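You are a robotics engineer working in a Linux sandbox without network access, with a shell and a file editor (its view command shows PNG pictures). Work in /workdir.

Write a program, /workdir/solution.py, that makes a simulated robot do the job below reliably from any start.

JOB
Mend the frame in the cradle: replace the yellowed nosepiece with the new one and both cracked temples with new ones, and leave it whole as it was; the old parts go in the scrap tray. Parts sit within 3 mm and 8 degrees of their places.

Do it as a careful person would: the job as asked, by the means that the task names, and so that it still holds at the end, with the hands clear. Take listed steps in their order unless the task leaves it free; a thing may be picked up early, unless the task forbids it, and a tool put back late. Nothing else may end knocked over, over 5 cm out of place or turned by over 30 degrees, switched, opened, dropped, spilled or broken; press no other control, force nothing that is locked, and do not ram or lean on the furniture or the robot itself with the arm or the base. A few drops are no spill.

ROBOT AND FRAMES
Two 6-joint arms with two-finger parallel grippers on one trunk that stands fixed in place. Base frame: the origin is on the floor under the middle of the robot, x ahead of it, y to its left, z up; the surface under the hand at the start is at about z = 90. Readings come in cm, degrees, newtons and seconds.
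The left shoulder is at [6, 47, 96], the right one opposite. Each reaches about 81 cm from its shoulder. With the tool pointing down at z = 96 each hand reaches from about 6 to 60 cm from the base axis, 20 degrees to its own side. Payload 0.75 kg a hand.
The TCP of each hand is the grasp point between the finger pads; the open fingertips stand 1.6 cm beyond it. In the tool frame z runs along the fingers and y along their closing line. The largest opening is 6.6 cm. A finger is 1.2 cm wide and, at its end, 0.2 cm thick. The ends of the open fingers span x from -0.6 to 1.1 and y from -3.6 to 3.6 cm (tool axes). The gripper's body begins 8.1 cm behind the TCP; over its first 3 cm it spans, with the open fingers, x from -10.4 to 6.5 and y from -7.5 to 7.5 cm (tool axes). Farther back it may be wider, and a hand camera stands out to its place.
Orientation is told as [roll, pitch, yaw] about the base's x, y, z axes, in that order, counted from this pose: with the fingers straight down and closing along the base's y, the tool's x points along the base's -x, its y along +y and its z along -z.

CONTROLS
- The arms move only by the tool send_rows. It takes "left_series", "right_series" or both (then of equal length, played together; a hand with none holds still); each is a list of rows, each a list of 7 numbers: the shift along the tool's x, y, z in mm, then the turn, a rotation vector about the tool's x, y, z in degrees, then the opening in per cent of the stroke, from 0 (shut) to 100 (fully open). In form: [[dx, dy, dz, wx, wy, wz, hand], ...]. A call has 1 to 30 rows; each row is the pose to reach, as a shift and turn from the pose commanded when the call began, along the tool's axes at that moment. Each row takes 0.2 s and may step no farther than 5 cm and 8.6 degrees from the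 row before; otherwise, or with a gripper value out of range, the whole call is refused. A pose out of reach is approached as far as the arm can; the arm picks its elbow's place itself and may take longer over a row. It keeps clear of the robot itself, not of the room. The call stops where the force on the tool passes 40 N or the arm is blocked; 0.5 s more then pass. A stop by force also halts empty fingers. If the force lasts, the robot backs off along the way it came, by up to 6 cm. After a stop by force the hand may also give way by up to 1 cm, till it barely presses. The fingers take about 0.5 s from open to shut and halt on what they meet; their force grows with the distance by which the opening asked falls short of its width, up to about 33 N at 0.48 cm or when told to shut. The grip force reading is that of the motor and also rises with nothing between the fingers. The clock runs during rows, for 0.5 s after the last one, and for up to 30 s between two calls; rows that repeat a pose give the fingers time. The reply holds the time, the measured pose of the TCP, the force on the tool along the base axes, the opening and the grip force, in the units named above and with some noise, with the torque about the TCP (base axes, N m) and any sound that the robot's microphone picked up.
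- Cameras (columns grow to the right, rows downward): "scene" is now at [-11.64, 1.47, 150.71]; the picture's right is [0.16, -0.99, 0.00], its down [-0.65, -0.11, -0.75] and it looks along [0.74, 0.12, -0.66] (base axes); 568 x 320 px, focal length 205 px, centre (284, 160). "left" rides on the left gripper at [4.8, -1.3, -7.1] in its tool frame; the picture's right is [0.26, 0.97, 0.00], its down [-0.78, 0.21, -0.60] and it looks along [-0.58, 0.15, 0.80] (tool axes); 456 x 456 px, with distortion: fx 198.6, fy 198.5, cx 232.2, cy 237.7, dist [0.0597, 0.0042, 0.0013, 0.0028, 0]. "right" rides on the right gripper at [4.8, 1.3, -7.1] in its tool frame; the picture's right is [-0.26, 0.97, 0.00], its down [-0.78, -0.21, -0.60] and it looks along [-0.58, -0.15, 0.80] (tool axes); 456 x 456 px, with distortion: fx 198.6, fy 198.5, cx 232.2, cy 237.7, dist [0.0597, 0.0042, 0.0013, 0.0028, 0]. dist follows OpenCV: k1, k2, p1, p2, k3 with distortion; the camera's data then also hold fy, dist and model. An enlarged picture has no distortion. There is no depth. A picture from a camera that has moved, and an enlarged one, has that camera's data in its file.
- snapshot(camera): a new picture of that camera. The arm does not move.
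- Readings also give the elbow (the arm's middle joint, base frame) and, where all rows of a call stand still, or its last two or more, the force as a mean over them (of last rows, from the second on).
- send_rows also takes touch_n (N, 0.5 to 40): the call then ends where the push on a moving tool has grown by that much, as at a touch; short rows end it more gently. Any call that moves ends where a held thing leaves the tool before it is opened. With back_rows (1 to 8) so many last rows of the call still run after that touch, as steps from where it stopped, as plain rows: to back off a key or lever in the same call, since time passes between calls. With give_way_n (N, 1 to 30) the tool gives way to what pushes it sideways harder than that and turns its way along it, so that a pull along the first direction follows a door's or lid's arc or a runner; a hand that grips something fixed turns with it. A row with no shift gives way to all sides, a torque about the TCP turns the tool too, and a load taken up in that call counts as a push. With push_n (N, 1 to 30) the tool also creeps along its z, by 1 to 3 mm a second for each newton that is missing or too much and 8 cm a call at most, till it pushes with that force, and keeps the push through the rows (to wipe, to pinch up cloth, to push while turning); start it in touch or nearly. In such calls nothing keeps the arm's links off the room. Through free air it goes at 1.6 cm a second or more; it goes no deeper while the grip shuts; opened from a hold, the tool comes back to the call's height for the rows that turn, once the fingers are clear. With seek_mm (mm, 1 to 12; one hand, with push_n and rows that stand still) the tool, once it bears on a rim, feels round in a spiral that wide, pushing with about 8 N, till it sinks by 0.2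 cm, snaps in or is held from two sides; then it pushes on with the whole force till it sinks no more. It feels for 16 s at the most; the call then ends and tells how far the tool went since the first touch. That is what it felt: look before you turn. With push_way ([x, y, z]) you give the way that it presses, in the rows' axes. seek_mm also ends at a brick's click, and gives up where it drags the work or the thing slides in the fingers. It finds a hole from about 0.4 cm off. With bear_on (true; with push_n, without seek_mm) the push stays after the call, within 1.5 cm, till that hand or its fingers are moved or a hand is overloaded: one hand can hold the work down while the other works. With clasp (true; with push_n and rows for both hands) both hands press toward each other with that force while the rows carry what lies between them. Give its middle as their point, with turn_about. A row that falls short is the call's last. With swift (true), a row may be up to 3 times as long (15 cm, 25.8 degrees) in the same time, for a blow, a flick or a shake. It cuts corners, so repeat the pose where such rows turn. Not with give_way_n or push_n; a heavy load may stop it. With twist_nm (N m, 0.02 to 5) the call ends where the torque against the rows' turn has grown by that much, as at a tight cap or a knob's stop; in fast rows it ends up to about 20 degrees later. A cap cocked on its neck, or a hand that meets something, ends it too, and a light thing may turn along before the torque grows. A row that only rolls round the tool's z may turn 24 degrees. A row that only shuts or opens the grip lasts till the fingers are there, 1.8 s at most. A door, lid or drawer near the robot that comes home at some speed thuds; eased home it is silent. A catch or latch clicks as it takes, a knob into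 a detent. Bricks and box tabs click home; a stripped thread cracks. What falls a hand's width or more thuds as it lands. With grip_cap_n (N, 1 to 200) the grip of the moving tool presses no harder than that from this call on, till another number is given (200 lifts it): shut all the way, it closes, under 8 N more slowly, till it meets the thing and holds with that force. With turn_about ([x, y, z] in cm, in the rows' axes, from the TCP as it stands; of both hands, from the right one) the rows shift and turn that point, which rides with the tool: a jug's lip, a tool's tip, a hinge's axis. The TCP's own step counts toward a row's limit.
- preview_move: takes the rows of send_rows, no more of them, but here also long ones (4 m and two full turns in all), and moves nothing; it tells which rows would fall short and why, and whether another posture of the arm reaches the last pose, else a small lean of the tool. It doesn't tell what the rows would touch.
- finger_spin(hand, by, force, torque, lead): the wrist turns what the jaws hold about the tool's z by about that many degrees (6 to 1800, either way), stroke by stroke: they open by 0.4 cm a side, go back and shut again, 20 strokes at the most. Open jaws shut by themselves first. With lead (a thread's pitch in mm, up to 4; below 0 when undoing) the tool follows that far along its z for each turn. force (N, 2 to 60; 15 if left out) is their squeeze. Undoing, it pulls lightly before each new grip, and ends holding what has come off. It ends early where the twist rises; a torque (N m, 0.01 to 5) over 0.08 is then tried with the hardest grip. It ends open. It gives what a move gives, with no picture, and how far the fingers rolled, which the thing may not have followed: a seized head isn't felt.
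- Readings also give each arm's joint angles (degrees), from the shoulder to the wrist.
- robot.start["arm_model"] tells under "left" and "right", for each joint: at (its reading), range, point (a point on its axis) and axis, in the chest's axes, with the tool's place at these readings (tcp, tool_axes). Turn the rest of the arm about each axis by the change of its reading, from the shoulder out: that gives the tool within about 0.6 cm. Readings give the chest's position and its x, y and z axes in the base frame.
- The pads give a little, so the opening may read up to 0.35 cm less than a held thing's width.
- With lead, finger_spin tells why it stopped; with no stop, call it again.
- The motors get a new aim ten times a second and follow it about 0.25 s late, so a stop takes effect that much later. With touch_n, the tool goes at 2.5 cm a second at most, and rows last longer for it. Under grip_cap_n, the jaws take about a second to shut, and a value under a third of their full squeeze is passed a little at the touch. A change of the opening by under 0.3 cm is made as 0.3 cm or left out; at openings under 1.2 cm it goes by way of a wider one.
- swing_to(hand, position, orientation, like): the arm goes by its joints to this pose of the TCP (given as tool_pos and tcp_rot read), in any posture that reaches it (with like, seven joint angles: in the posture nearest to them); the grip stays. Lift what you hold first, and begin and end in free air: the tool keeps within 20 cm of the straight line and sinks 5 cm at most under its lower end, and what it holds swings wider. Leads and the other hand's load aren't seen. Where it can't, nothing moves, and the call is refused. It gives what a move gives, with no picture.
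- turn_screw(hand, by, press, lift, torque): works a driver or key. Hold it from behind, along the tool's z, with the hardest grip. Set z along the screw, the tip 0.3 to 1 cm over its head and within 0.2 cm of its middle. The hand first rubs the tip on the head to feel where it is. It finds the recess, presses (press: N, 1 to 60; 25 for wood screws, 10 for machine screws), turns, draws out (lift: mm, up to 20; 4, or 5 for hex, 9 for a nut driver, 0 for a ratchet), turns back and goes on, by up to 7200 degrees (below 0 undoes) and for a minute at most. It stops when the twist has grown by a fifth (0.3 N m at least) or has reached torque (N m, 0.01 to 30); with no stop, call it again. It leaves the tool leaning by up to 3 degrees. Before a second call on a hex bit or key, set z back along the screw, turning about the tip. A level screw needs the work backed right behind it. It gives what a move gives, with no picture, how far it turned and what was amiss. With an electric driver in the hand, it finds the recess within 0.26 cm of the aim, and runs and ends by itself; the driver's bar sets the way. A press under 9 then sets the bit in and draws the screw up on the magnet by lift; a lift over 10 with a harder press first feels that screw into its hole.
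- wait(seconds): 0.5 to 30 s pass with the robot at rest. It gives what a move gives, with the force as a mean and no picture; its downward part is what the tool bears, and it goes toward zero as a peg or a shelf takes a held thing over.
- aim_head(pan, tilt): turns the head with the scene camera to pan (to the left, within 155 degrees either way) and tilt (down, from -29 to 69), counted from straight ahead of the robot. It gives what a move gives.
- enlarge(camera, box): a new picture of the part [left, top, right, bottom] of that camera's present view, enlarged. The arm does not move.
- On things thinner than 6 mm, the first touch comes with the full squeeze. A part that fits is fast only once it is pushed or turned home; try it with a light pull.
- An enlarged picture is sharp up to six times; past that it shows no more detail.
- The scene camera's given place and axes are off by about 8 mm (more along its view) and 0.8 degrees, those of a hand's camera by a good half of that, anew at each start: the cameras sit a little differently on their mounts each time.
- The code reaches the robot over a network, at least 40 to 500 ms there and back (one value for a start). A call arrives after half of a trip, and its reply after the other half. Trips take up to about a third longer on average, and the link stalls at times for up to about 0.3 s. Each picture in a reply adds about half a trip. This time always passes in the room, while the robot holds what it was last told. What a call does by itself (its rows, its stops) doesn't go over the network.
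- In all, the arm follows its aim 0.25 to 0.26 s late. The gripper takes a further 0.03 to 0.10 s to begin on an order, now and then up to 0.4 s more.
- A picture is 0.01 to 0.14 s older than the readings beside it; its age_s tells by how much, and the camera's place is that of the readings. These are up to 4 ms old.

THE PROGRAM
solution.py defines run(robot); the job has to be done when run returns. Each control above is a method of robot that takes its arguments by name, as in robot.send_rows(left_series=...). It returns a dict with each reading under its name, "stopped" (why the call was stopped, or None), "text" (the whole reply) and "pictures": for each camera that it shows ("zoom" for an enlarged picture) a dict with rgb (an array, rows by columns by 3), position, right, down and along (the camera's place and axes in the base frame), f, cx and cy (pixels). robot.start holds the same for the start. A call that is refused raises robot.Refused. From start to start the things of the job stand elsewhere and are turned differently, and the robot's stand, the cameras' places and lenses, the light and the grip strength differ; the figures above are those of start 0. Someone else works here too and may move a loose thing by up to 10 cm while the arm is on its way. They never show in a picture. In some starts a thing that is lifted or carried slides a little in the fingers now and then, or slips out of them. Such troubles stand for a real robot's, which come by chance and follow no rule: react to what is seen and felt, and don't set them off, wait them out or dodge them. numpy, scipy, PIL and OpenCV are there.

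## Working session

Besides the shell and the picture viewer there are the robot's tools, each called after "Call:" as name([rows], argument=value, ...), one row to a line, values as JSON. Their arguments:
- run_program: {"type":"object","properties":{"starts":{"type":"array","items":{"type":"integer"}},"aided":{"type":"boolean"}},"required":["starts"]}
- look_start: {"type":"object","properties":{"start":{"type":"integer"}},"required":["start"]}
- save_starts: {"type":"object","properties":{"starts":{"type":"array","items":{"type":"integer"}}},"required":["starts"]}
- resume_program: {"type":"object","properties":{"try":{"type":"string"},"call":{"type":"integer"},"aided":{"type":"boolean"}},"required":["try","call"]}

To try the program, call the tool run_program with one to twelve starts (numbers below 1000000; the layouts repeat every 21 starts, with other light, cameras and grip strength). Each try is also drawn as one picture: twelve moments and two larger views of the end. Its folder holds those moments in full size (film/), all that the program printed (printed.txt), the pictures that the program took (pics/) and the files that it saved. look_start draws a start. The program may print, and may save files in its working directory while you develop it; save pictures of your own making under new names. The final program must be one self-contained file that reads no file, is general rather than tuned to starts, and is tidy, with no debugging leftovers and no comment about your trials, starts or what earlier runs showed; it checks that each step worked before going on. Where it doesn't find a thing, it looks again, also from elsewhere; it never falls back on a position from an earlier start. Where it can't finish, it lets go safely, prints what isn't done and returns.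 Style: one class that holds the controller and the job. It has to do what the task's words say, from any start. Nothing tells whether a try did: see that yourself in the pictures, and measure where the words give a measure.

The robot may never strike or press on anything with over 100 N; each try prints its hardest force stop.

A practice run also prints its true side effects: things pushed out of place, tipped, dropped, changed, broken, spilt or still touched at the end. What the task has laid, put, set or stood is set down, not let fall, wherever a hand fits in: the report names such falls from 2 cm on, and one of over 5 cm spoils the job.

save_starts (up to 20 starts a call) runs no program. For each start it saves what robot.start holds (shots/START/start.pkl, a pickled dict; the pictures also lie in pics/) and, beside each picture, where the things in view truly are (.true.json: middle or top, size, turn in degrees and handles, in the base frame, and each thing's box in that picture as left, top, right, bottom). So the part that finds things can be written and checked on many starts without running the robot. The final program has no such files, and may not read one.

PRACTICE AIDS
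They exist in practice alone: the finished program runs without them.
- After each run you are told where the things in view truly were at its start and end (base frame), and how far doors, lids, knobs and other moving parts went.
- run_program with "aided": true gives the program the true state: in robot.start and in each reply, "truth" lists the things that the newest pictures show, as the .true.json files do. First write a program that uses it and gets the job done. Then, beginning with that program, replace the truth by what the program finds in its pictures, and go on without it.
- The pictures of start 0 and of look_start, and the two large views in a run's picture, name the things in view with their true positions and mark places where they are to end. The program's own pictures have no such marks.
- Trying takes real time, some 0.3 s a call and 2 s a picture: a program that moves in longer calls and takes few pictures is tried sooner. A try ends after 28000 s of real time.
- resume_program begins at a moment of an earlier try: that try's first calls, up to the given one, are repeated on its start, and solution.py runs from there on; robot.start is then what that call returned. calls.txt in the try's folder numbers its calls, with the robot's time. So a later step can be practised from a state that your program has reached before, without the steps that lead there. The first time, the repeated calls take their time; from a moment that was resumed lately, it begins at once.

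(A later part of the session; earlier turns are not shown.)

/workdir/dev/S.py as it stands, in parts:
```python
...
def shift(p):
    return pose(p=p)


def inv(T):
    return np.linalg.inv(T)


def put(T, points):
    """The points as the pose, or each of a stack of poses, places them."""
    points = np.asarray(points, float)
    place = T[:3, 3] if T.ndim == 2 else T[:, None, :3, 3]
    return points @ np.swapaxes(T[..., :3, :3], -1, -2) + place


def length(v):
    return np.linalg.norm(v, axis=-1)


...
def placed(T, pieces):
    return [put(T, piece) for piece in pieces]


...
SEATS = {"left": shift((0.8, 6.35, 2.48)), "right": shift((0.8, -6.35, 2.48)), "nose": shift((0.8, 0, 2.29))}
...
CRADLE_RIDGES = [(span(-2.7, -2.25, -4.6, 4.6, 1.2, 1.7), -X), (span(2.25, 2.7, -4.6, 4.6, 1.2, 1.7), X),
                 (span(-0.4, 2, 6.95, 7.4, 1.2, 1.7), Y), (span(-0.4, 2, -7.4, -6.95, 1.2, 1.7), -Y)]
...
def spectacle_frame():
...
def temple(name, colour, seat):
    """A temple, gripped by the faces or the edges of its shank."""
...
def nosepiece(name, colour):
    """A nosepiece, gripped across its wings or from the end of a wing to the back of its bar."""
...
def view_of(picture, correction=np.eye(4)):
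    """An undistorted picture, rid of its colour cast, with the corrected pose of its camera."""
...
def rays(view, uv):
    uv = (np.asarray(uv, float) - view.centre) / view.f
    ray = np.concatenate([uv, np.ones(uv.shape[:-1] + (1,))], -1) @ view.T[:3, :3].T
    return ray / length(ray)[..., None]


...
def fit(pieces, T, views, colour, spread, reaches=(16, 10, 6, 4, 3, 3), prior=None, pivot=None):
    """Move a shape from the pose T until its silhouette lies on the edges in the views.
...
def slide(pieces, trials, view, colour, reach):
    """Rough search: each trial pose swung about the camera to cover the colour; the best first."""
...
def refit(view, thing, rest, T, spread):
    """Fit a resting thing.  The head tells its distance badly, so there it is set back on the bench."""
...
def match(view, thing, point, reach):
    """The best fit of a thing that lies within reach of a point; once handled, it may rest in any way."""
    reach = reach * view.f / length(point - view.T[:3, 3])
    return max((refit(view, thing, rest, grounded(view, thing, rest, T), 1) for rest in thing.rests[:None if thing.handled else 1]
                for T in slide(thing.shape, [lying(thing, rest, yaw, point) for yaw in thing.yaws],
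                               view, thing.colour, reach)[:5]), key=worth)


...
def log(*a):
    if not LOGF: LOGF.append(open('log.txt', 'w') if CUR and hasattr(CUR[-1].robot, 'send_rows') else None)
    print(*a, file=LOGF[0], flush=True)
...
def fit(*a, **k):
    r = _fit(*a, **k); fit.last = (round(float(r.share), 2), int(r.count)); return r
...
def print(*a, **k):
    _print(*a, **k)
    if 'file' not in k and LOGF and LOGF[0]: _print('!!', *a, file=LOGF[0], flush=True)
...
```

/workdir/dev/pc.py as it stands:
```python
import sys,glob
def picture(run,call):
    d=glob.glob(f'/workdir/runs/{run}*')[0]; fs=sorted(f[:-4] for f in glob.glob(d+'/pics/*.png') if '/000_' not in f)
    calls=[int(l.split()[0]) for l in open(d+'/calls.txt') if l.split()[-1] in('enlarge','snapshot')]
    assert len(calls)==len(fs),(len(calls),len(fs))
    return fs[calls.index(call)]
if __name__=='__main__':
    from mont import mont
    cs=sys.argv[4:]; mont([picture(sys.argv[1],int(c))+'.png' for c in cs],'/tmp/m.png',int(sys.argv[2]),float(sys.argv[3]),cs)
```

```bash
cd /workdir; sed -n '/MARK pull5/,/MARK discard/p' runs/048_start161/log.txt | head -40| cut -c1-180; echo; sed -n '/PULL yellowed/,/MARK discard/p' runs/048_start161/log.txt | cut -c1-200
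```

```text
MARK pull57 call 57 t 97.1 cpu 8
  travel 58 right (26.0 -38.0 116.4 | 45 10 -0)
  travel 60 left (34.7 37.7 97.0 | 167 28 -180)
  note 61 scrap tray False 0.30 51 (37.90 36.19 90.01 | yaw 0 lean 0)
  note 62 scrap tray False 0.47 56 (37.55 36.07 90.00 | yaw 2 lean 0)
  travel 63 left (26.0 38.0 116.4 | -45 10 0)
  note 65 scrap tray True 0.71 141 (37.90 36.08 90.00 | yaw 1 lean 0)
  travel 66 left (34.7 37.7 97.0 | 167 28 -180)
  note 67 scrap tray False 0.31 53 (37.92 36.20 90.01 | yaw 0 lean 0)
  note 68 scrap tray False 0.47 58 (37.56 36.07 90.00 | yaw 2 lean 0)
  travel 69 left (26.0 38.0 116.4 | -45 10 0)
  note 71 scrap tray True 0.70 139 (37.90 36.08 90.00 | yaw 2 lean 0)
  travel 72 left (34.7 37.7 97.0 | 167 28 -180)
  note 73 scrap tray False 0.30 51 (37.90 36.18 90.01 | yaw 0 lean 0)
  note 74 scrap tray False 0.46 55 (37.57 36.08 90.00 | yaw 2 lean 0)
  travel 75 left (26.0 38.0 116.4 | -45 10 0)
  note 77 scrap tray True 0.69 136 (37.90 36.08 90.00 | yaw 1 lean 0)
!! the cracked left temple can't be laid in the scrap tray
    bear 78 left 0 [ 0.1   0.07 -0.01] [-1.6, 1.4, 0.1]
    bear 80 right 0 [ 0.16 -0.04 -0.03] [-1.3, -1.9, -0.1]
  travel 83 left (34.7 37.7 97.0 | 167 28 -180)
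  note 84 scrap tray False 0.30 52 (37.92 36.23 90.02 | yaw 0 lean 0)
  note 85 scrap tray True 0.50 64 (37.55 36.06 90.00 | yaw 2 lean 0)
  let go 88 cracked left temple tray (31.33 38.26 91.53 | yaw 78 lean 90) low 91.31
MARK discard91 call 91 t 152.4 cpu 10

PULL yellowed nosepiece left (38.8 19.0 92.5 | -103 8 0) hold (38.8 15.8 91.8 | 55 50 -148) lever 1.6 gap 1.2 score 0.8
  travel 147 left (38.8 19.4 98.0 | -103 8 0)
  locate 148 left True (0.89, 381) [-0.18 -0.28  0.17]
  travel 149 left (26.0 38.0 116.4 | -45 10 0)
  travel 150 right (35.4 17.0 97.8 | 55 50 -148)
  locate 152 right True (0.78, 315) [ 0.08 -0.   -0.06]
  travel 153 right (38.8 15.8 94.1 | 55 50 -148)
   >> 159 stopped in row 1 (right hand): the force on the tool changed by as much as was asked; the commanded pose now lies on the row's line, as far along as the tool got
  touch 160 [-0.11  0.33  0.34]
    bear 161 right -10 [-0.02  0.03 -0.04] [-0.4, 3.5, 14.3]
  travel 162 left (38.9 19.5 96.0 | -103 8 0)
  locate 163 left True (0.91, 372) [-0.01 -0.05 -0.  ]
  trim 166 [0.12] -> [0.01 0.13 0.03]
  gripped 167 2.14 [ 0.01 -0.    0.04]
    bear 168 right -12 [-0.02  0.01 -0.05] [1.0, 1.2, 16.5]
    bear 169 left 4 [-0.02  0.01  0.01] [-3.3, 1.6, -9.8]
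    bear 170 right -15 [-0.08  0.02 -0.09] [-3.3, -8.1, 18.4]
    bear 171 left 6 [-0.03  0.01  0.01] [-2.2, -0.3, -10.5]
    bear 172 right -18 [-0.08  0.01 -0.1 ] [4.2, 9.7, 23.6]
    bear 173 left 8 [-0.02  0.01 -0.  ] [0.0, -0.7, -11.2]
    bear 174 right -21 [-0.09 -0.01 -0.11] [-0.4, -2.4, 26.0]
   >> 175 heard: pop
   >> 175 stopped in row 2 (right hand): the force on the tool passed its limit at 40 N (the readings are from after the stop); the commanded pose is now the measured one
    bear 175 left 10 [0.02 0.16 0.13] [1.6, -1.8, 1.2]
    bear 177 right 0 [0.02 0.85 6.06] [1.1, 2.0, -4.1]
  lift off 181 None iou 0.05
MARK pull181 call 181 t 318.4 cpu 21
  travel 182 right (26.0 -38.0 116.4 | 45 10 -0)
  travel 184 left (37.5 36.6 97.6 | -101 8 1)
  note 185 scrap tray False 0.39 73 (38.14 36.24 89.91 | yaw 1 lean 0)
  note 186 scrap tray True 0.50 81 (37.43 36.13 90.00 | yaw 2 lean 0)
   >> 189 stopped in row 10 (left hand): the force on the tool changed by as much as was asked; the commanded pose now lies on the row's line, as far along as the tool got
  let go 190 yellowed nosepiece tray (37.90 36.28 91.09 | yaw 2 lean 1) low 90.60
MARK discard193 call 193 t 342.5 cpu 21
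```

```bash
cd /workdir/dev; cat > v2.py <<'E'
import sys,pickle,glob,json,os
import S
from S import *
from PIL import Image
from pc import picture
def load(f):
    d=pickle.load(open(f,'rb')); vs=[Bag(**v) for v in d['views']]
    return d,vs
fr=spectacle_frame()
_outline=S.outline
FL=[0]
def outl(view,pieces,hide=(),step=4):
    p,uv,n=_outline(view,pieces,hide,step); k=p[:,2]>FL[0]
    return p[k],uv[k],n[k]
S.outline=outl
rows=[]
for f in sorted(glob.glob('../runs/04[78]*/held*.pkl'))[::7]:
    run=f.split('/')[2]; call=int(f[-7:-4]); d,vs=load(f)
    p=picture(run,call-1); j=json.load(open(p+'.json')); j['rgb']=np.array(Image.open(p+'.png').convert('RGB'))
    v=view_of(j); v.T=vs[1].T.copy()
    seat='nose' if 'nose' in d['name'] else 'left' if 'left' in d['name'] else 'right'
    at=d['seat']@inv(SEATS[seat])
    ridges=[r for r,out in CRADLE_RIDGES if (put(inv(at),v.T[:3,3])-r[0])@out>0]
    part=(nosepiece if seat=='nose' else lambda a,b:temple(a,b,seat))('a','b')
    v.hide=placed(at,ridges)+list(vs[1].hide)+placed(d['T'],part.bulk)
    e=put(inv(at),v.T[:3,3])-1.4*Z; el=np.degrees(np.arcsin(e[2]/length(e)))
    out=[]
    for fl in 0,at[2,3]+1.28,at[2,3]+1.35:
        FL[0]=fl; s=fit(fr.shape,at,[v],'blue',(0.4,0.4,0.4,1,1,1)); out.append(s)
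    dd=[put(inv(at)@s.T,SEATS[seat][:3,3])-put(inv(at)@out[0].T,SEATS[seat][:3,3]) for s in out[1:]]
    rows.append((el,'%s %d el %.0f d %.0f | %s | %s %s'%(run[4:],call,el,length(e),' '.join('%.2f/%d'%(s.share,s.count) for s in out),dd[0],dd[1])))
for r in sorted(rows): print(r[1])
E
python3 v2.py
```

```text
start166 213 el 17 d 22 | 0.90/335 0.93/242 0.94/235 | [-0.    0.    0.01] [-0.    0.    0.01]
start109 354 el 17 d 22 | 0.69/286 0.83/204 0.84/197 | [ 0.01 -0.02  0.01] [ 0.02 -0.03  0.02]
start161 309 el 18 d 21 | 0.57/204 0.68/152 0.71/138 | [ 0.02 -0.03  0.01] [ 0.04 -0.06  0.03]
start133 295 el 19 d 32 | 0.78/327 0.90/253 0.90/222 | [ 0.01 -0.01  0.  ] [ 0.02 -0.06  0.02]
start161 220 el 20 d 22 | 0.63/282 0.72/206 0.71/201 | [-0.01 -0.   -0.02] [-0.01  0.   -0.02]
start149 307 el 20 d 33 | 0.64/245 0.75/182 0.74/167 | [ 0.03 -0.07  0.03] [ 0.04 -0.08  0.04]
start153 331 el 21 d 23 | 0.56/218 0.69/183 0.75/183 | [-0.07 -0.03  0.04] [-0.06 -0.03  0.04]
start153 203 el 21 d 23 | 0.58/211 0.67/165 0.67/155 | [ 0.03  0.02 -0.02] [ 0.01  0.01 -0.01]
start122 299 el 22 d 17 | 0.68/282 0.76/200 0.76/192 | [-0.02 -0.01 -0.  ] [-0.02 -0.02 -0.  ]
start122 414 el 22 d 16 | 0.71/390 0.81/328 0.83/302 | [-0.  0.  0.] [-0.  0.  0.]
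start122 248 el 22 d 17 | 0.70/297 0.81/222 0.81/213 | [-0.01 -0.01 -0.  ] [-0.02 -0.02  0.  ]
start149 385 el 25 d 19 | 0.79/374 0.84/298 0.92/263 | [ 0.   -0.01 -0.01] [ 0.   -0.01 -0.01]
start133 374 el 26 d 19 | 0.76/380 0.87/281 0.85/247 | [-0.    0.01 -0.01] [-0.    0.01 -0.01]
start153 443 el 27 d 14 | 0.71/476 0.86/433 0.87/419 | [-0.  0.  0.] [0. 0. 0.]
start164 272 el 28 d 13 | 0.77/337 0.84/258 0.83/227 | [-0.02  0.01 -0.05] [-0.02  0.01 -0.06]
start134 282 el 30 d 13 | 0.77/319 0.80/230 0.81/208 | [-0.01  0.01 -0.05] [-0.02  0.01 -0.05]
start164 353 el 30 d 18 | 0.87/396 0.89/321 0.93/289 | [-0.   -0.02  0.01] [-0.   -0.02  0.01]
start142 227 el 31 d 23 | 0.85/319 0.93/229 0.94/224 | [-0.01  0.01 -0.01] [-0.01  0.01 -0.02]
start105 305 el 36 d 14 | 0.91/473 0.94/367 0.93/335 | [-0.  0.  0.] [ 0. -0. -0.]
start165 275 el 36 d 12 | 0.91/391 0.84/265 0.86/239 | [-0.   -0.01 -0.02] [-0.01 -0.01 -0.01]
start166 329 el 37 d 18 | 0.75/312 0.81/308 0.89/268 | [-0.   -0.02  0.01] [-0.   -0.02  0.01]
start106 303 el 37 d 12 | 0.89/408 0.88/292 0.86/250 | [ 0.   -0.   -0.01] [ 0.   -0.   -0.01]
start116 279 el 40 d 15 | 0.86/377 0.93/290 0.95/246 | [ 0.01 -0.   -0.  ] [ 0.01 -0.   -0.01]
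start163 252 el 42 d 15 | 0.89/329 0.95/252 0.96/217 | [ 0.   -0.   -0.01] [ 0.    0.   -0.02]
start152 297 el 42 d 13 | 0.82/248 0.79/180 0.75/140 | [ 0.   -0.   -0.01] [ 0.02 -0.   -0.04]
start145 389 el 45 d 14 | 0.88/310 0.89/241 0.88/199 | [0.   0.   0.01] [0.01 0.   0.  ]
start135 316 el 46 d 15 | 0.95/386 0.95/294 0.94/237 | [ 0.   -0.    0.01] [-0. -0.  0.]
start157 337 el 46 d 15 | 0.94/370 0.96/276 0.97/209 | [ 0.01 -0.   -0.01] [ 0.03 -0.01 -0.02]
start131 232 el 46 d 11 | 0.96/416 0.98/324 0.99/271 | [ 0.   -0.   -0.01] [ 0.    0.   -0.01]
start129 339 el 47 d 15 | 0.87/373 0.89/284 0.89/224 | [ 0.   -0.   -0.01] [ 0.01 -0.   -0.02]
start129 214 el 48 d 10 | 0.93/415 0.92/309 0.93/261 | [ 0.   -0.   -0.01] [ 0.    0.   -0.01]
start160 424 el 48 d 14 | 0.80/230 0.81/174 0.81/143 | [ 0. -0.  0.] [-0.01  0.    0.01]
start159 201 el 50 d 11 | 0.89/436 0.89/340 0.84/266 | [ 0.   -0.   -0.01] [ 0.01  0.   -0.02]
start162 222 el 50 d 12 | 0.94/462 0.92/364 0.93/302 | [ 0.   -0.   -0.01] [ 0.    0.   -0.01]
start160 324 el 51 d 11 | 0.87/449 0.85/344 0.82/279 | [ 0.   -0.   -0.01] [ 0.01  0.   -0.02]
start135 203 el 52 d 11 | 0.91/489 0.95/413 0.95/344 | [ 0.   -0.   -0.01] [ 0.    0.   -0.01]
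start105 211 el 55 d 12 | 0.93/515 0.96/435 0.97/361 | [ 0.   -0.   -0.01] [ 0.   -0.   -0.01]
start109 235 el 55 d 19 | 0.84/374 0.72/246 0.72/202 | [ 0.01  0.   -0.07] [ 0.01  0.   -0.08]
start163 323 el 58 d 16 | 0.83/336 0.86/305 0.83/204 | [-0.    0.    0.01] [ 0.02 -0.   -0.04]
start116 346 el 59 d 17 | 0.95/374 0.92/328 0.90/211 | [-0.    0.    0.01] [ 0.01 -0.   -0.03]
start131 341 el 60 d 17 | 0.96/351 0.96/333 0.94/203 | [-0.  0.  0.] [ 0.01 -0.   -0.03]
start142 341 el 61 d 17 | 0.99/292 0.98/273 0.95/169 | [ 0.01 -0.   -0.01] [ 0.03 -0.   -0.06]
start162 332 el 61 d 19 | 0.98/363 0.99/349 0.98/225 | [ 0.  0. -0.] [ 0.   -0.   -0.01]
start159 315 el 62 d 17 | 0.94/293 0.94/278 0.91/166 | [ 0.01 -0.   -0.01] [ 0.02 -0.01 -0.05]
start157 217 el 78 d 13 | 0.70/291 0.70/291 0.74/233 | [ 0. -0.  0.] [ 0.   -0.   -0.01]
start106 214 el 79 d 15 | 0.90/242 0.90/242 0.95/219 | [0. 0. 0.] [ 0. -0. -0.]
start145 306 el 88 d 16 | 0.89/446 0.89/445 0.90/385 | [-0.  0. -0.] [ 0. -0. -0.]
```

```bash
cd /workdir; grep -n "nosepiece" runs/048_start157/log.txt | grep "note\|FETCH\|!!" | cut -c1-150; echo; grep -n "nosepiece" runs/048_start149/log.txt | grep "note\|FETCH\|!!" | cut -c1-150; cd dev;  python3 pc.py 048_start157 4 0.75 174 176 178 180 183 185 $(grep "note.*new nosepiece" ../runs/048_start157/log.txt | awk '{print $2}' | tail -2) 2>&1 | tail -1; grep -c . ../runs/048_start157/calls.txt; sed -n '172,200p' ../runs/048_start157/calls.txt | tr '\n' ';'
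```

```text
8:  note 16 new nosepiece True 0.95 63 (29.97 -1.65 90.51 | yaw 73 lean 20)
119:  note 171 yellowed nosepiece False 0.00 0 None
122:FETCH new nosepiece right 18 (29.8 -2.1 90.6 | 73 44 0) spot None score 3.4
124:  note 176 new nosepiece True 0.84 171 (30.68 -1.83 90.62 | yaw 74 lean 20)
125:FETCH new nosepiece right 18 (30.5 -2.3 90.7 | 74 44 -0) spot None score 3.5
127:  note 178 new nosepiece False 0.22 94 (30.39 -2.23 90.91 | yaw 74 lean 20)
128:FETCH new nosepiece right 19 (30.5 -2.3 90.7 | 74 44 180) spot None score 3.5
130:  note 180 new nosepiece True 0.88 158 (30.75 -1.73 90.68 | yaw 74 lean 20)
131:FETCH new nosepiece right 19 (30.6 -2.2 90.8 | 74 44 180) spot None score 3.5
133:  note 183 new nosepiece False 0.27 100 (30.91 -1.74 90.42 | yaw 74 lean 20)
134:FETCH new nosepiece right 13 (30.6 -2.2 90.8 | 74 36 179) spot None score 3.4
136:  note 185 new nosepiece True 0.84 155 (30.59 -1.65 90.54 | yaw 74 lean 20)
137:!! the new nosepiece isn't where it was seen
141:FETCH new nosepiece right 13 (30.4 -2.2 90.6 | 74 36 180) spot None score 3.4
143:  note 192 new nosepiece True 0.84 161 (30.72 -1.83 90.62 | yaw 74 lean 20)
144:FETCH new nosepiece right 13 (30.6 -2.3 90.7 | 74 36 180) spot None score 3.4
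146:  note 195 new nosepiece True 0.79 232 (30.55 -1.67 90.50 | yaw 74 lean 20)

8:  note 22 new nosepiece False 0.35 24 (49.54 0.64 90.51 | yaw -133 lean 20)
121:  note 177 yellowed nosepiece False 0.00 0 None
124:  note 188 new nosepiece False 0.40 22 (49.53 2.12 90.51 | yaw 134 lean 20)
125:  note 189 new nosepiece False 0.00 0 None
126:  note 190 new nosepiece False 0.00 0 None
127:  note 194 new nosepiece False 0.36 17 (49.07 2.26 90.51 | yaw 164 lean 20)
128:  note 195 new nosepiece False 0.00 0 None
129:  note 196 new nosepiece False 0.00 0 None
130:  note 198 new nosepiece False 0.28 20 (25.48 35.81 90.51 | yaw -118 lean 20)
131:  note 205 new nosepiece False 0.34 30 (47.45 -8.38 90.51 | yaw -2 lean 20)
132:  note 207 new nosepiece False 0.30 27 (25.44 -8.67 90.51 | yaw -29 lean 20)
133:  note 208 new nosepiece False 0.00 0 None
134:  note 210 new nosepiece False 0.31 20 (25.48 35.74 90.51 | yaw -118 lean 20)
136:  note 213 new nosepiece True 0.83 141 (48.51 28.06 90.52 | yaw -39 lean 20)
137:FETCH new nosepiece left 91 (47.9 28.5 90.5 | 139 4 178) spot None score 2.8
139:  note 215 new nosepiece True 0.83 144 (48.40 28.22 90.51 | yaw -39 lean 20)
140:FETCH new nosepiece left 91 (47.8 28.7 90.5 | 137 4 176) spot None score 2.7
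142:  note 217 new nosepiece True 0.72 237 (48.36 28.34 90.50 | yaw -39 lean 20)
ValueError: 174 is not in list
376
172 305.4 s enlarge;173 305.6 s enlarge;174 307.4 s send_rows;175 312.6 s send_rows;176 312.7 s enlarge;177 317.8 s send_rows;178 317.9 s enlarge;179 323.9 s send_rows;180 324.0 s enlarge;181 330.8 s send_rows;182 336.6 s send_rows;183 336.7 s enlarge;184 339.3 s send_rows;185 339.4 s enlarge;186 340.8 s send_rows;187 342.2 s send_rows;188 343.4 s send_rows;189 344.8 s send_rows;190 350.7 s send_rows;191 356.0 s send_rows;192 356.1 s enlarge;193 362.1 s send_rows;194 367.3 s send_rows;195 367.4 s enlarge;196 368.5 s send_rows;197 369.6 s send_rows;198 370.4 s send_rows;199 371.2 s send_rows;200 372.3 s send_rows;
```

```bash
cd /workdir/dev; python3 pc.py 048_start157 3 0.8 176 178 180 183 185 195; sed -n '122,147p' ../runs/048_start157/log.txt | grep travel
```

```text
  travel 175 right (28.4 -1.7 96.2 | 0 0 -150)
  travel 177 right (29.9 -4.6 93.3 | 74 44 -0)
  travel 179 right (27.9 -2.6 95.9 | 0 10 180)
  travel 181 right (29.9 -4.5 93.3 | 74 44 180)
  travel 184 right (30.3 -6.0 95.5 | 90 20 180)
  travel 190 right (26.0 -38.0 116.4 | 45 10 -0)
  travel 191 right (29.0 -1.7 96.2 | 0 0 -150)
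  travel 193 right (30.0 -4.3 93.6 | 74 36 180)
```

View /tmp/m.png

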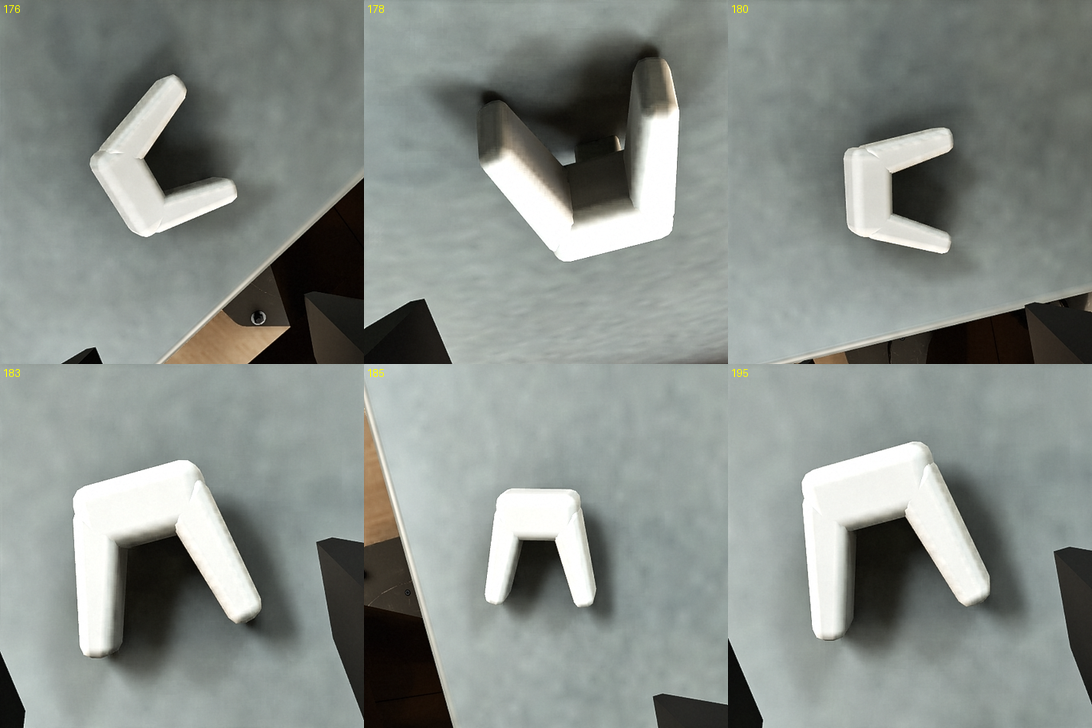

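```bash
cd /workdir/dev; cat > v3.py <<'E'
import sys,glob,json,re
from S import *
from PIL import Image
from pc import picture
rng=np.random.default_rng(0)
res=[]
for lg in sorted(glob.glob('../runs/04[78]*/log.txt')):
    run=lg.split('/')[2]; L=open(lg).read().split('\n')
    for i,l in enumerate(L):
        if l.startswith('  note') and 'new nosepiece' in l and (L[i+1].startswith('  trim') or (run.endswith('157') and l.split()[1] in('178','183'))):
            call=int(l.split()[1]); p=picture(run,call); j=json.load(open(p+'.json')); j['rgb']=np.array(Image.open(p+'.png').convert('RGB'))
            v=view_of(j); part=nosepiece('n','white')
            # put the camera where the zoom's middle looks at a point on the bench, at the usual distance
            ray=rays(v,v.size/2); v.T[:3,3]=np.array([30,0,90.6])-ray*10.8
            seen=match(v,part,np.array([30,0,90.6]),1.5)
            for k in range(3):
                T=seen.T; seen=fit(part.shape,T,[v],None,(1,1,1,2,2,5)); seen.rest=part.rest
            base=refit(v,part,part.rest,seen.T,0.5)
            a=b=0;N=10
            for k in range(N):
                T=shift(rng.normal(size=3)*0.25)@seen.T
                s1=refit(v,part,part.rest,T,0.5)
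                s2=max([s1]+[refit(v,part,part.rest,U,0.5) for U in slide(part.shape,[T],v,'white',v.f/10)],key=worth)
                a+=s1.share>0.5; b+=s2.share>0.5
            print(run,call,'base %.2f'%base.share,a,b); res.append((a,b))
print(np.mean(res,0))
E
timeout 550 python3 v3.py
```

```text
047_start105 174 base 0.86 5 10
047_start105 196 base 0.40 2 10
047_start106 177 base 0.71 2 10
047_start106 198 base 0.78 3 10
047_start109 205 base 0.38 2 2
047_start116 171 base 0.72 7 10
047_start116 198 base 0.21 0 0
047_start122 199 base 0.66 3 10
047_start129 171 base 0.64 5 10
047_start131 179 base 0.30 0 2
047_start131 198 base 0.26 0 4
047_start133 181 base 0.24 0 0
047_start133 201 base 0.81 3 10
047_start134 179 base 0.81 6 10
047_start135 162 base 0.86 5 10
047_start135 182 base 0.28 0 0
047_start142 190 base 0.28 0 0
047_start145 193 base 0.24 0 0
047_start145 212 base 0.76 10 10
048_start149 217 base 0.71 4 10
048_start152 184 base 0.68 3 10
048_start152 202 base 0.25 0 0
048_start153 181 base 0.84 4 10
048_start157 178 base 0.74 5 10
048_start157 183 base 0.74 5 10
048_start157 195 base 0.74 6 10
048_start159 177 base 0.66 7 10
048_start160 285 base 0.60 8 10
048_start161 203 base 0.76 6 10
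048_start162 170 base 0.74 7 10
048_start162 195 base 0.21 0 0
048_start163 164 base 0.26 0 0
048_start164 173 base 0.79 4 10
048_start165 179 base 0.77 4 10
048_start166 174 base 0.89 4 10
048_start166 194 base 0.71 2 10
[3.39 7.17]
```

```bash
cd /workdir/dev; python3 pc.py 048_start161 3 0.8 61 62 65 134 185 186; grep -h "note.*scrap tray" ../runs/048*/log.txt | awk '{print $5,$6}' | tr '\n' ';'
```

```text
True 0.90;True 0.63;True 0.69;True 0.98;True 0.94;True 0.84;True 0.99;True 0.92;True 0.89;True 0.66;True 0.67;True 0.80;True 0.94;True 0.70;True 0.87;True 0.90;True 0.87;True 0.91;True 0.99;True 0.99;True 0.87;True 0.90;True 0.87;True 0.70;False 0.30;False 0.47;True 0.71;False 0.31;False 0.47;True 0.70;False 0.30;False 0.46;True 0.69;False 0.30;True 0.50;False 0.12;True 0.51;False 0.39;True 0.50;True 0.91;True 0.92;True 0.81;True 0.99;True 0.95;True 0.90;True 0.94;True 0.93;True 0.71;True 0.89;True 0.92;True 0.97;True 0.82;True 0.93;True 0.97;True 0.91;True 0.87;True 0.86;True 0.93;True 0.91;
```

View /tmp/m.png

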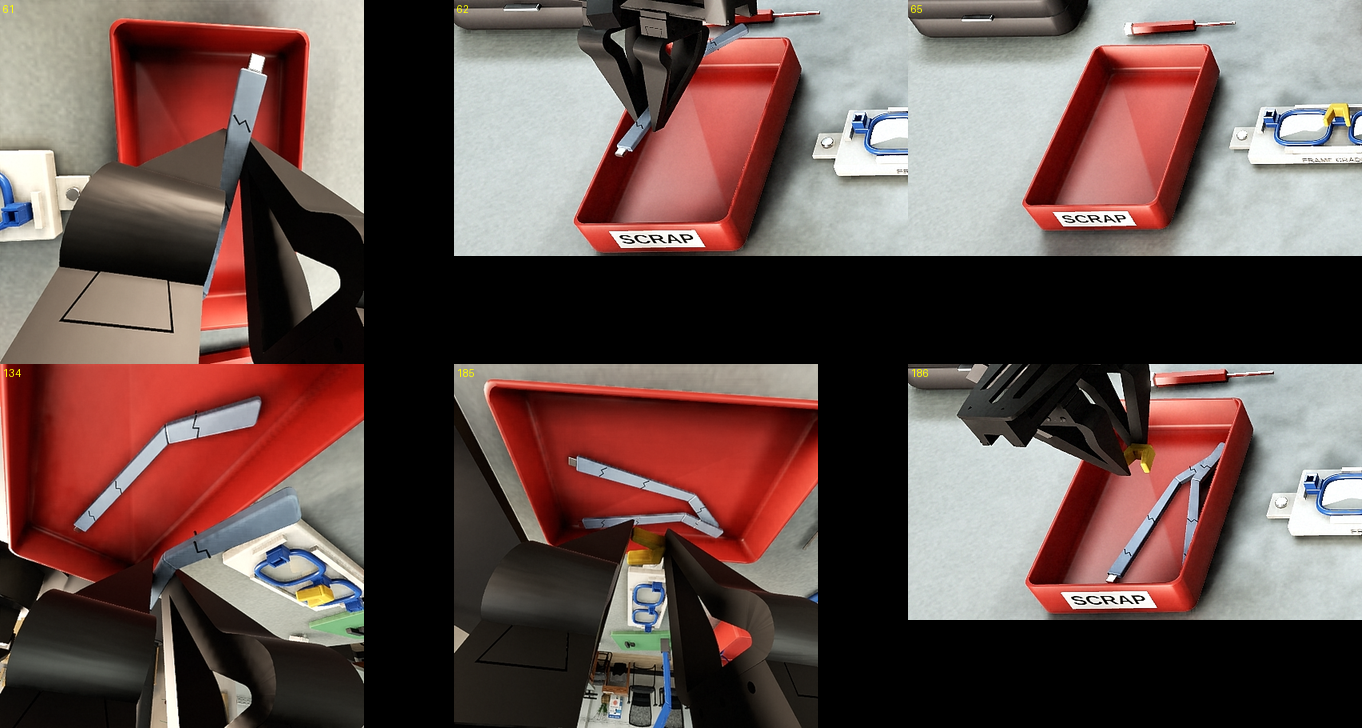

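```bash
cd /workdir; for r in runs/048*; do echo $r $(grep -m1 "note.* frame True" $r/log.txt | cut -d' ' -f7-) $(grep -m2 "note.* scrap tray True" $r/log.txt | cut -d' ' -f8-); done; head -20 runs/048_start161/log.txt | cut -c1-160
```

```text
runs/048_start149 0.70 214 (40.52 19.58 90.00 | yaw 1 lean 0) 0.90 181 (39.98 38.26 90.00 | yaw -0 lean 0) 0.63 158 (39.92 38.20 89.89 | yaw 1 lean 0)
runs/048_start152 0.70 228 (39.10 -1.27 90.00 | yaw -1 lean 0) 0.94 176 (38.75 17.20 90.00 | yaw -1 lean 0) 0.84 195 (38.69 17.19 89.74 | yaw -0 lean 0)
runs/048_start153 0.68 227 (45.29 17.95 90.00 | yaw -1 lean 0) 0.89 183 (45.30 36.50 90.00 | yaw -1 lean 0) 0.66 149 (45.14 36.51 89.78 | yaw -1 lean 0)
runs/048_start157 0.77 285 (41.91 -1.97 90.00 | yaw -0 lean 0) 0.94 186 (41.46 16.80 90.00 | yaw -1 lean 0) 0.70 178 (41.42 16.53 89.72 | yaw 0 lean 0)
runs/048_start159 0.78 208 (45.52 -5.23 90.00 | yaw 0 lean 0) 0.87 159 (44.95 13.31 90.00 | yaw 0 lean 0) 0.91 185 (44.93 13.35 89.86 | yaw 1 lean 0)
runs/048_start160 0.74 258 (41.22 -0.26 90.00 | yaw -0 lean 0) 0.87 129 (41.05 18.75 90.00 | yaw -0 lean 0) 0.90 146 (40.86 18.33 89.89 | yaw -0 lean 0)
runs/048_start161 0.76 275 (38.58 18.35 90.00 | yaw 0 lean 0) 0.70 140 (37.90 36.08 90.00 | yaw 1 lean 0) 0.71 141 (37.90 36.08 90.00 | yaw 1 lean 0)
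runs/048_start162 0.74 218 (39.84 -1.43 90.00 | yaw 0 lean 0) 0.91 145 (39.15 17.40 90.00 | yaw -0 lean 0) 0.92 160 (39.21 17.15 89.73 | yaw 0 lean 0)
runs/048_start163 0.73 215 (38.81 -1.30 90.00 | yaw -1 lean 0) 0.95 179 (38.58 16.78 90.00 | yaw -1 lean 0) 0.90 186 (38.78 17.18 89.97 | yaw -1 lean 0)
runs/048_start164 0.75 221 (40.99 13.18 90.00 | yaw 1 lean 0) 0.71 137 (40.19 31.54 90.00 | yaw -0 lean 0) 0.89 136 (40.48 31.90 89.80 | yaw 0 lean 0)
runs/048_start165 0.76 253 (39.39 18.95 90.00 | yaw -0 lean 0) 0.82 159 (38.94 37.10 90.00 | yaw -0 lean 0) 0.93 139 (38.85 37.33 89.74 | yaw -1 lean 1)
runs/048_start166 0.72 237 (40.73 7.67 90.00 | yaw 1 lean 0) 0.87 167 (39.88 26.22 90.00 | yaw 0 lean 0) 0.86 152 (39.91 26.42 89.73 | yaw 1 lean 0)
  calibrate left (0.64, 109) [ 0.23 -0.54  0.01] [ 0.13  0.07 -0.05]
  calibrate right (0.98, 135) [ 0.12 -0.28  0.43] [-0.09  0.08  0.23]
  travel 3 left (26.0 38.0 116.4 | -45 10 0)
  travel 4 right (26.0 -38.0 116.4 | 45 10 -0)
  note 9 frame True 0.76 275 (38.58 18.35 90.00 | yaw 0 lean 0)
  note 11 spares board True 0.93 154 (39.93 1.61 90.00 | yaw 15 lean 0)
  note 13 scrap tray True 0.70 140 (37.90 36.08 90.00 | yaw 1 lean 0)
  note 15 new nosepiece True 0.97 60 (29.23 -0.52 90.51 | yaw 3 lean 20)
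  clutter [(63, -90, 100, 90), (51, -6, 74, 19), (60, 21, 65, 29), (53, 46, 59, 51)]
  calibrate left (0.54, 33) [ 0.23 -0.54  0.01] [ 0.13  0.07 -0.05]
  travel 17 left (21.9 17.4 99.8 | 0 60 0)
  locate 18 left True (0.93, 227) [-1.64 -0.57  0.36]
  travel 19 left (26.0 38.0 116.4 | -45 10 0)
  calibrate right (0.93, 227) [ 0.12 -0.28  0.43] [-0.09  0.08  0.23]
  travel 20 right (25.1 11.7 102.6 | 30 50 0)
  locate 22 right True (0.86, 226) [-0.9  -0.59  0.58]
  travel 23 right (26.0 -38.0 116.4 | 45 10 -0)
MARK survey24 call 24 t 39.5 cpu 3
PULL cracked left temple left (39.4 24.1 95.7 | -90 62 -0) hold (39.9 18.9 93.7 | 37 67 -10) lever 1.9 gap 1.6 score 0.1
  travel 26 left (35.4 29.4 98.5 | -90 62 -0)
```

```bash
cd /workdir; cat src/a_geo.py
```

```text
"""Mend the spectacle frame in the cradle: a new nosepiece and two new temples.

Lengths are in cm, angles in degrees, poses are 4 x 4 matrices.  The motors' readings are
off by centimetres and degrees, so every hand measures its own error against the work with
its camera before it touches anything.
"""
from contextlib import suppress
from itertools import islice, product
from types import SimpleNamespace as Bag

import cv2
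import numpy as np
from scipy.ndimage import percentile_filter
from scipy.spatial.transform import Rotation

# ------------------------------------------------------------------------------ poses

X, Y, Z = np.eye(3)


def turn(vector):
    """Rotation matrices of rotation vectors."""
    vector = np.asarray(vector, float)
    matrix = Rotation.from_rotvec(vector.reshape(-1, 3), degrees=True).as_matrix()
    return matrix.reshape(vector.shape + (3,))


def about(axis, degrees):
    return turn(np.multiply.outer(degrees, axis))


def angle(R):
    return Rotation.from_matrix(R[:3, :3]).as_rotvec(degrees=True)


def pose(R=np.eye(3), p=(0, 0, 0)):
    T = np.zeros(np.broadcast_shapes(np.shape(R)[:-2], np.shape(p)[:-1]) + (4, 4))
    T[..., :3, :3], T[..., :3, 3], T[..., 3, 3] = R, p, 1
    return T


def shift(p):
    return pose(p=p)


def inv(T):
    return np.linalg.inv(T)


def put(T, points):
    """The points as the pose, or each of a stack of poses, places them."""
    points = np.asarray(points, float)
    place = T[:3, 3] if T.ndim == 2 else T[:, None, :3, 3]
    return points @ np.swapaxes(T[..., :3, :3], -1, -2) + place


def length(v):
    return np.linalg.norm(v, axis=-1)


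def heading(v):
    return np.degrees(np.arctan2(v[..., 1], v[..., 0]))


def lean(T):
    """How far the z axis of a pose is from upright."""
    return np.degrees(np.arccos(np.clip(T[..., 2, 2], -1, 1)))


def best_of(merit, count):
    """The indices of the highest merits, leaving out the impossible."""
    return [i for i in np.argsort(-merit)[:count] if merit[i] > -np.inf]


def spread_out(poses, merit, count):
    """The best few poses that aren't much alike."""
    chosen = []
    while len(chosen) < count and (merit > -np.inf).any():
        chosen.append(poses[merit.argmax()])
        unlike = length(put(poses, -8 * Z[None])[:, 0] - put(chosen[-1], -8 * Z))
        merit = np.where(unlike > 3.5, merit, -np.inf)
    return chosen


# ------------------------------------------------------------------------------- arms

UPPER_ARM, FOREARM, WRIST, CRANK = 30.594, 30.0, 19.98, 11.31
REACH = 60.3                                            # from the shoulder to the wrist
LOWEST = np.array([-170, -95, 12, -168, 12, -170])
HIGHEST = np.array([170, 66, 160, 168, 120, 170])
SLACK = np.array([0.3, 0.65, 0.3, 0.25, 0.2, 0.25])     # half the dead band of each joint
STIFFNESS = np.array([135, 340, 400, 88, 130, 40])      # of each joint, N cm per degree
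SHOULDER_JOINT, WRIST_JOINTS = np.array([(0, 1, 0, 0, 0, 0), (0, 0, 0, 1, 1, 0)])
STROKE, EMPTY = 6.6, 0.12                               # openings of the fingers
FINGERTIP = np.array([0.33, 0, 1.6])
FINGERS_DOWN = np.diag([-1.0, 1, -1])
STAND_OFF = shift(-3.5 * Z)                             # from a grip back along the fingers


def arm_model(name):
    """An arm as the robot believes it; the shoulder's place and the joints' errors are learnt."""
    side = 1 if name == "left" else -1
    axes = [(0.256 * side, 0.967, 0), (-0.776, 0.205 * side, -0.597), (-0.577, 0.153 * side, 0.802)]
    return Bag(name=name, side=side, shoulder=np.array([6, 47 * side, 96.0]), error=np.zeros(6),
               camera=pose(np.transpose(axes), (4.8, -1.3 * side, -7.1)))


def pointing(yaw, tilt, spin=0):
    """Hand axes: the fingers lean by tilt towards yaw and are rolled by spin."""
    return about(Z, yaw) @ about(-Y, tilt) @ FINGERS_DOWN @ about(Z, spin)


def tips_at(point, R, depth=0):
    """The hand's pose whose fingertips reach past the point by depth."""
    return pose(R, point) @ shift(np.multiply.outer(depth, Z) - FINGERTIP)


def tips_on(point, R):
    """The hand's pose whose shut fingertips stand on the point with their lowest corner."""
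    return pose(R, point) @ shift(np.multiply.outer(np.clip(3 * R[..., 2, 0], -0.45, 0.45), X) - FINGERTIP)


def joints_for(arm, T):
    """Inverse kinematics; a pose out of reach gives a straight elbow."""
    R = T[..., :3, :3]
    w = T[..., :3, 3] - WRIST * R[..., 2] - arm.shoulder
    cosine = ((w * w).sum(-1) - UPPER_ARM ** 2 - FOREARM ** 2) / (2 * UPPER_ARM * FOREARM)
    bend = np.arccos(np.clip(cosine, -1, 1))
    lift = np.arctan2(length(w[..., :2]), w[..., 2]) - np.arctan2(
        FOREARM * np.sin(bend), UPPER_ARM + FOREARM * np.cos(bend))
    lift, bend = np.degrees(lift), np.degrees(bend)
    M = np.swapaxes(about(Z, heading(w)) @ about(Y, lift + bend), -1, -2) @ R
    roll = heading(M[..., 2, :2] * (-1, 1))
    q = [heading(w), lift - CRANK, bend + CRANK, heading(M[..., 2]), lean(M), roll]
    return np.stack(q, -1) - arm.error


def links_at(arm, q):
    """Forward kinematics: the poses of the forearm (at the elbow) and of the hand."""
    q = np.moveaxis(q + arm.error, -1, 0)
    waist = about(Z, q[0])
    elbow = arm.shoulder + UPPER_ARM * (waist @ about(Y, q[1] + CRANK))[..., 2]
    forearm = waist @ about(Y, q[1] + q[2]) @ about(Z, q[3])
    R = forearm @ about(Y, q[4]) @ about(Z, q[5])
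    return pose(forearm, elbow), pose(R, elbow + FOREARM * forearm[..., 2] + WRIST * R[..., 2])


def hand_at(arm, q):
    return links_at(arm, q)[1]


def levers(arm, q, point):
    """Per degree of each joint: the shift of a point that rides with the hand, and the turn."""
    moves = hand_at(arm, q + 0.01 * np.eye(6)) @ inv(hand_at(arm, q))
    return np.array([np.r_[put(T, point) - point, angle(T)] for T in moves]).T * 100


def reserve(arm, T):
    """Degrees that the hand may lean before a joint's limit or the end of its reach; below zero beyond."""
    q = joints_for(arm, T)
    stretch = length(T[..., :3, 3] - WRIST * T[..., :3, 2] - arm.shoulder)
    return np.minimum(np.minimum(q - LOWEST, HIGHEST - q).min(-1), np.degrees((REACH - stretch) / WRIST))


def within_reach(arm, T):
    """The pose, leant about the fingertips by as little as brings it within the arm's reach."""
    tip = put(T, FINGERTIP)
    wrist, shoulder = put(T, -WRIST * Z) - tip, arm.shoulder - tip
    cosines = np.array([wrist @ shoulder, (wrist @ wrist + shoulder @ shoulder - REACH ** 2) / 2])
    now, most = np.degrees(np.arccos(np.clip(cosines / length(wrist) / length(shoulder), -1, 1)))
    axis = np.cross(wrist, shoulder)
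    return shift(tip) @ pose(about(axis / length(axis), max(now - most, 0))) @ shift(-tip) @ T


# ------------------------------------------------------------------- solids and clearance

CORNERS = np.array(list(product((-1.0, 1.0), repeat=3)))
BEVELS = np.array([v / length(v) for v in (CORNERS[1:] + 1) / 2])
EDGES = [(i, i | bit) for i in range(8) for bit in (1, 2, 4) if not i & bit]
FACES = np.array([[i for i in range(8) if bool(i & bit) == side][:3]
                  for bit in (1, 2, 4) for side in (False, True)])


def rounded(corners, bevel):
    """Points on a box whose edges are rounded."""
    return (corners[:, None] + CORNERS[:, None] * (BEVELS * 1.04 - 1) * bevel).reshape(-1, 3) if bevel else corners


def block(middle, size, bevel=0, R=np.eye(3)):
    """The corners of a box."""
    return rounded(CORNERS * size / 2, bevel) @ R.T + middle


def span(x0, x1, y0, y1, z0, z1, bevel=0):
    low, high = np.array([x0, y0, z0]), np.array([x1, y1, z1])
    return block((low + high) / 2, high - low, bevel)


def wedge(back, front, bevel=0):
    """Corners between two rectangles, each given as x0, x1, y0, y1, z."""
    return rounded(np.array([(r[i], r[2 + j], r[4]) for i in (0, 1) for j in (0, 1) for r in (back, front)]), bevel)


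def placed(T, pieces):
    return [put(T, piece) for piece in pieces]


def solid(boxes):
    """Six-sided boxes as their planes, their corners and points along their edges."""
    boxes = np.array(boxes)
    a, b, c = np.moveaxis(boxes[:, FACES], 2, 0)
    normal = np.cross(b - a, c - a)
    normal *= (np.sign(((a - boxes.mean(1)[:, None]) * normal).sum(2)) / length(normal))[..., None]
    planes = np.concatenate([normal, -(normal * a).sum(2, keepdims=True)], 2)
    edges = [np.linspace(box[i], box[j], int(min(length(box[i] - box[j]), 20) / 1.1) + 2)[1:-1]
             for box in boxes for i, j in EDGES]
    corners = boxes.reshape(-1, 3)
    return Bag(planes=planes.swapaxes(0, 1).astype("f4"), corners=corners,
               points=np.concatenate(edges + [corners]))


def distance(points, body):
    """The least distance of each row of points from a solid."""
    points = points.astype("f4")
    outside = points @ body.planes[0, :, :3].T + body.planes[0, :, 3]
    for plane in body.planes[1:]:
        np.maximum(outside, points @ plane[:, :3].T + plane[:, 3], out=outside)
    return outside.min((-1, -2))


def clearance(mover, poses, room):
    """The gap between the room and a solid at each of its poses."""
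    chunks = np.array_split(poses, len(poses) // 40 + 1)
    return np.concatenate([np.minimum(distance(put(T, mover.points), room),
                                      distance(put(inv(T), room.corners), mover)) for T in chunks])


def blocked(a, b, body):
    """Whether the lines from the points a to the points b pass through a solid."""
    fa, fb = (np.einsum("...i,fmi->...fm", p.astype("f4"), body.planes[..., :3]) + body.planes[..., 3]
              for p in np.broadcast_arrays(a, b))
    t = fa / np.where(fa == fb, 1, fa - fb)
    enter = np.where(fa > 0, np.where(fb > 0, 2, t), 0).max(-2)
    return (enter < np.where(fb > 0, t, 1).min(-2)).any(-1)


def fingertip_shape(gap):
    finger = wedge((-1.85, 1.75, 0.43, 2.15, -3), (-0.17, 0.83, 0, 0.15, 1.6)) + gap / 2 * Y
    return [finger, finger * (1, -1, 1)]


def hand_shape(arm, gap):
    """Everything of a hand behind its fingertips."""
    root = wedge((-2.8, 3, 0.4, 2.5, -7.5), (-1.85, 1.75, 0.43, 2.15, -3)) + gap / 2 * Y
    lens = -1.4 * arm.side
    return [root, root * (1, -1, 1),
            span(-2.6, 3.3, -7.6, 7.6, -10.4, -7.5), span(-3.7, 1.5, -2.1, 2.1, -14, -10),
            span(-10.7, -3.5, -2.3, 2.3, -14.4, -9.8), span(-2.8, 2.8, -3, 3, -22.5, -14),
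            span(3.3, 6.6, lens - 1.3, lens + 1.3, -9.5, -6.9)]


FOREARM_SHAPE = span(-3, 3, -3, 3, 0, FOREARM + 2)
```

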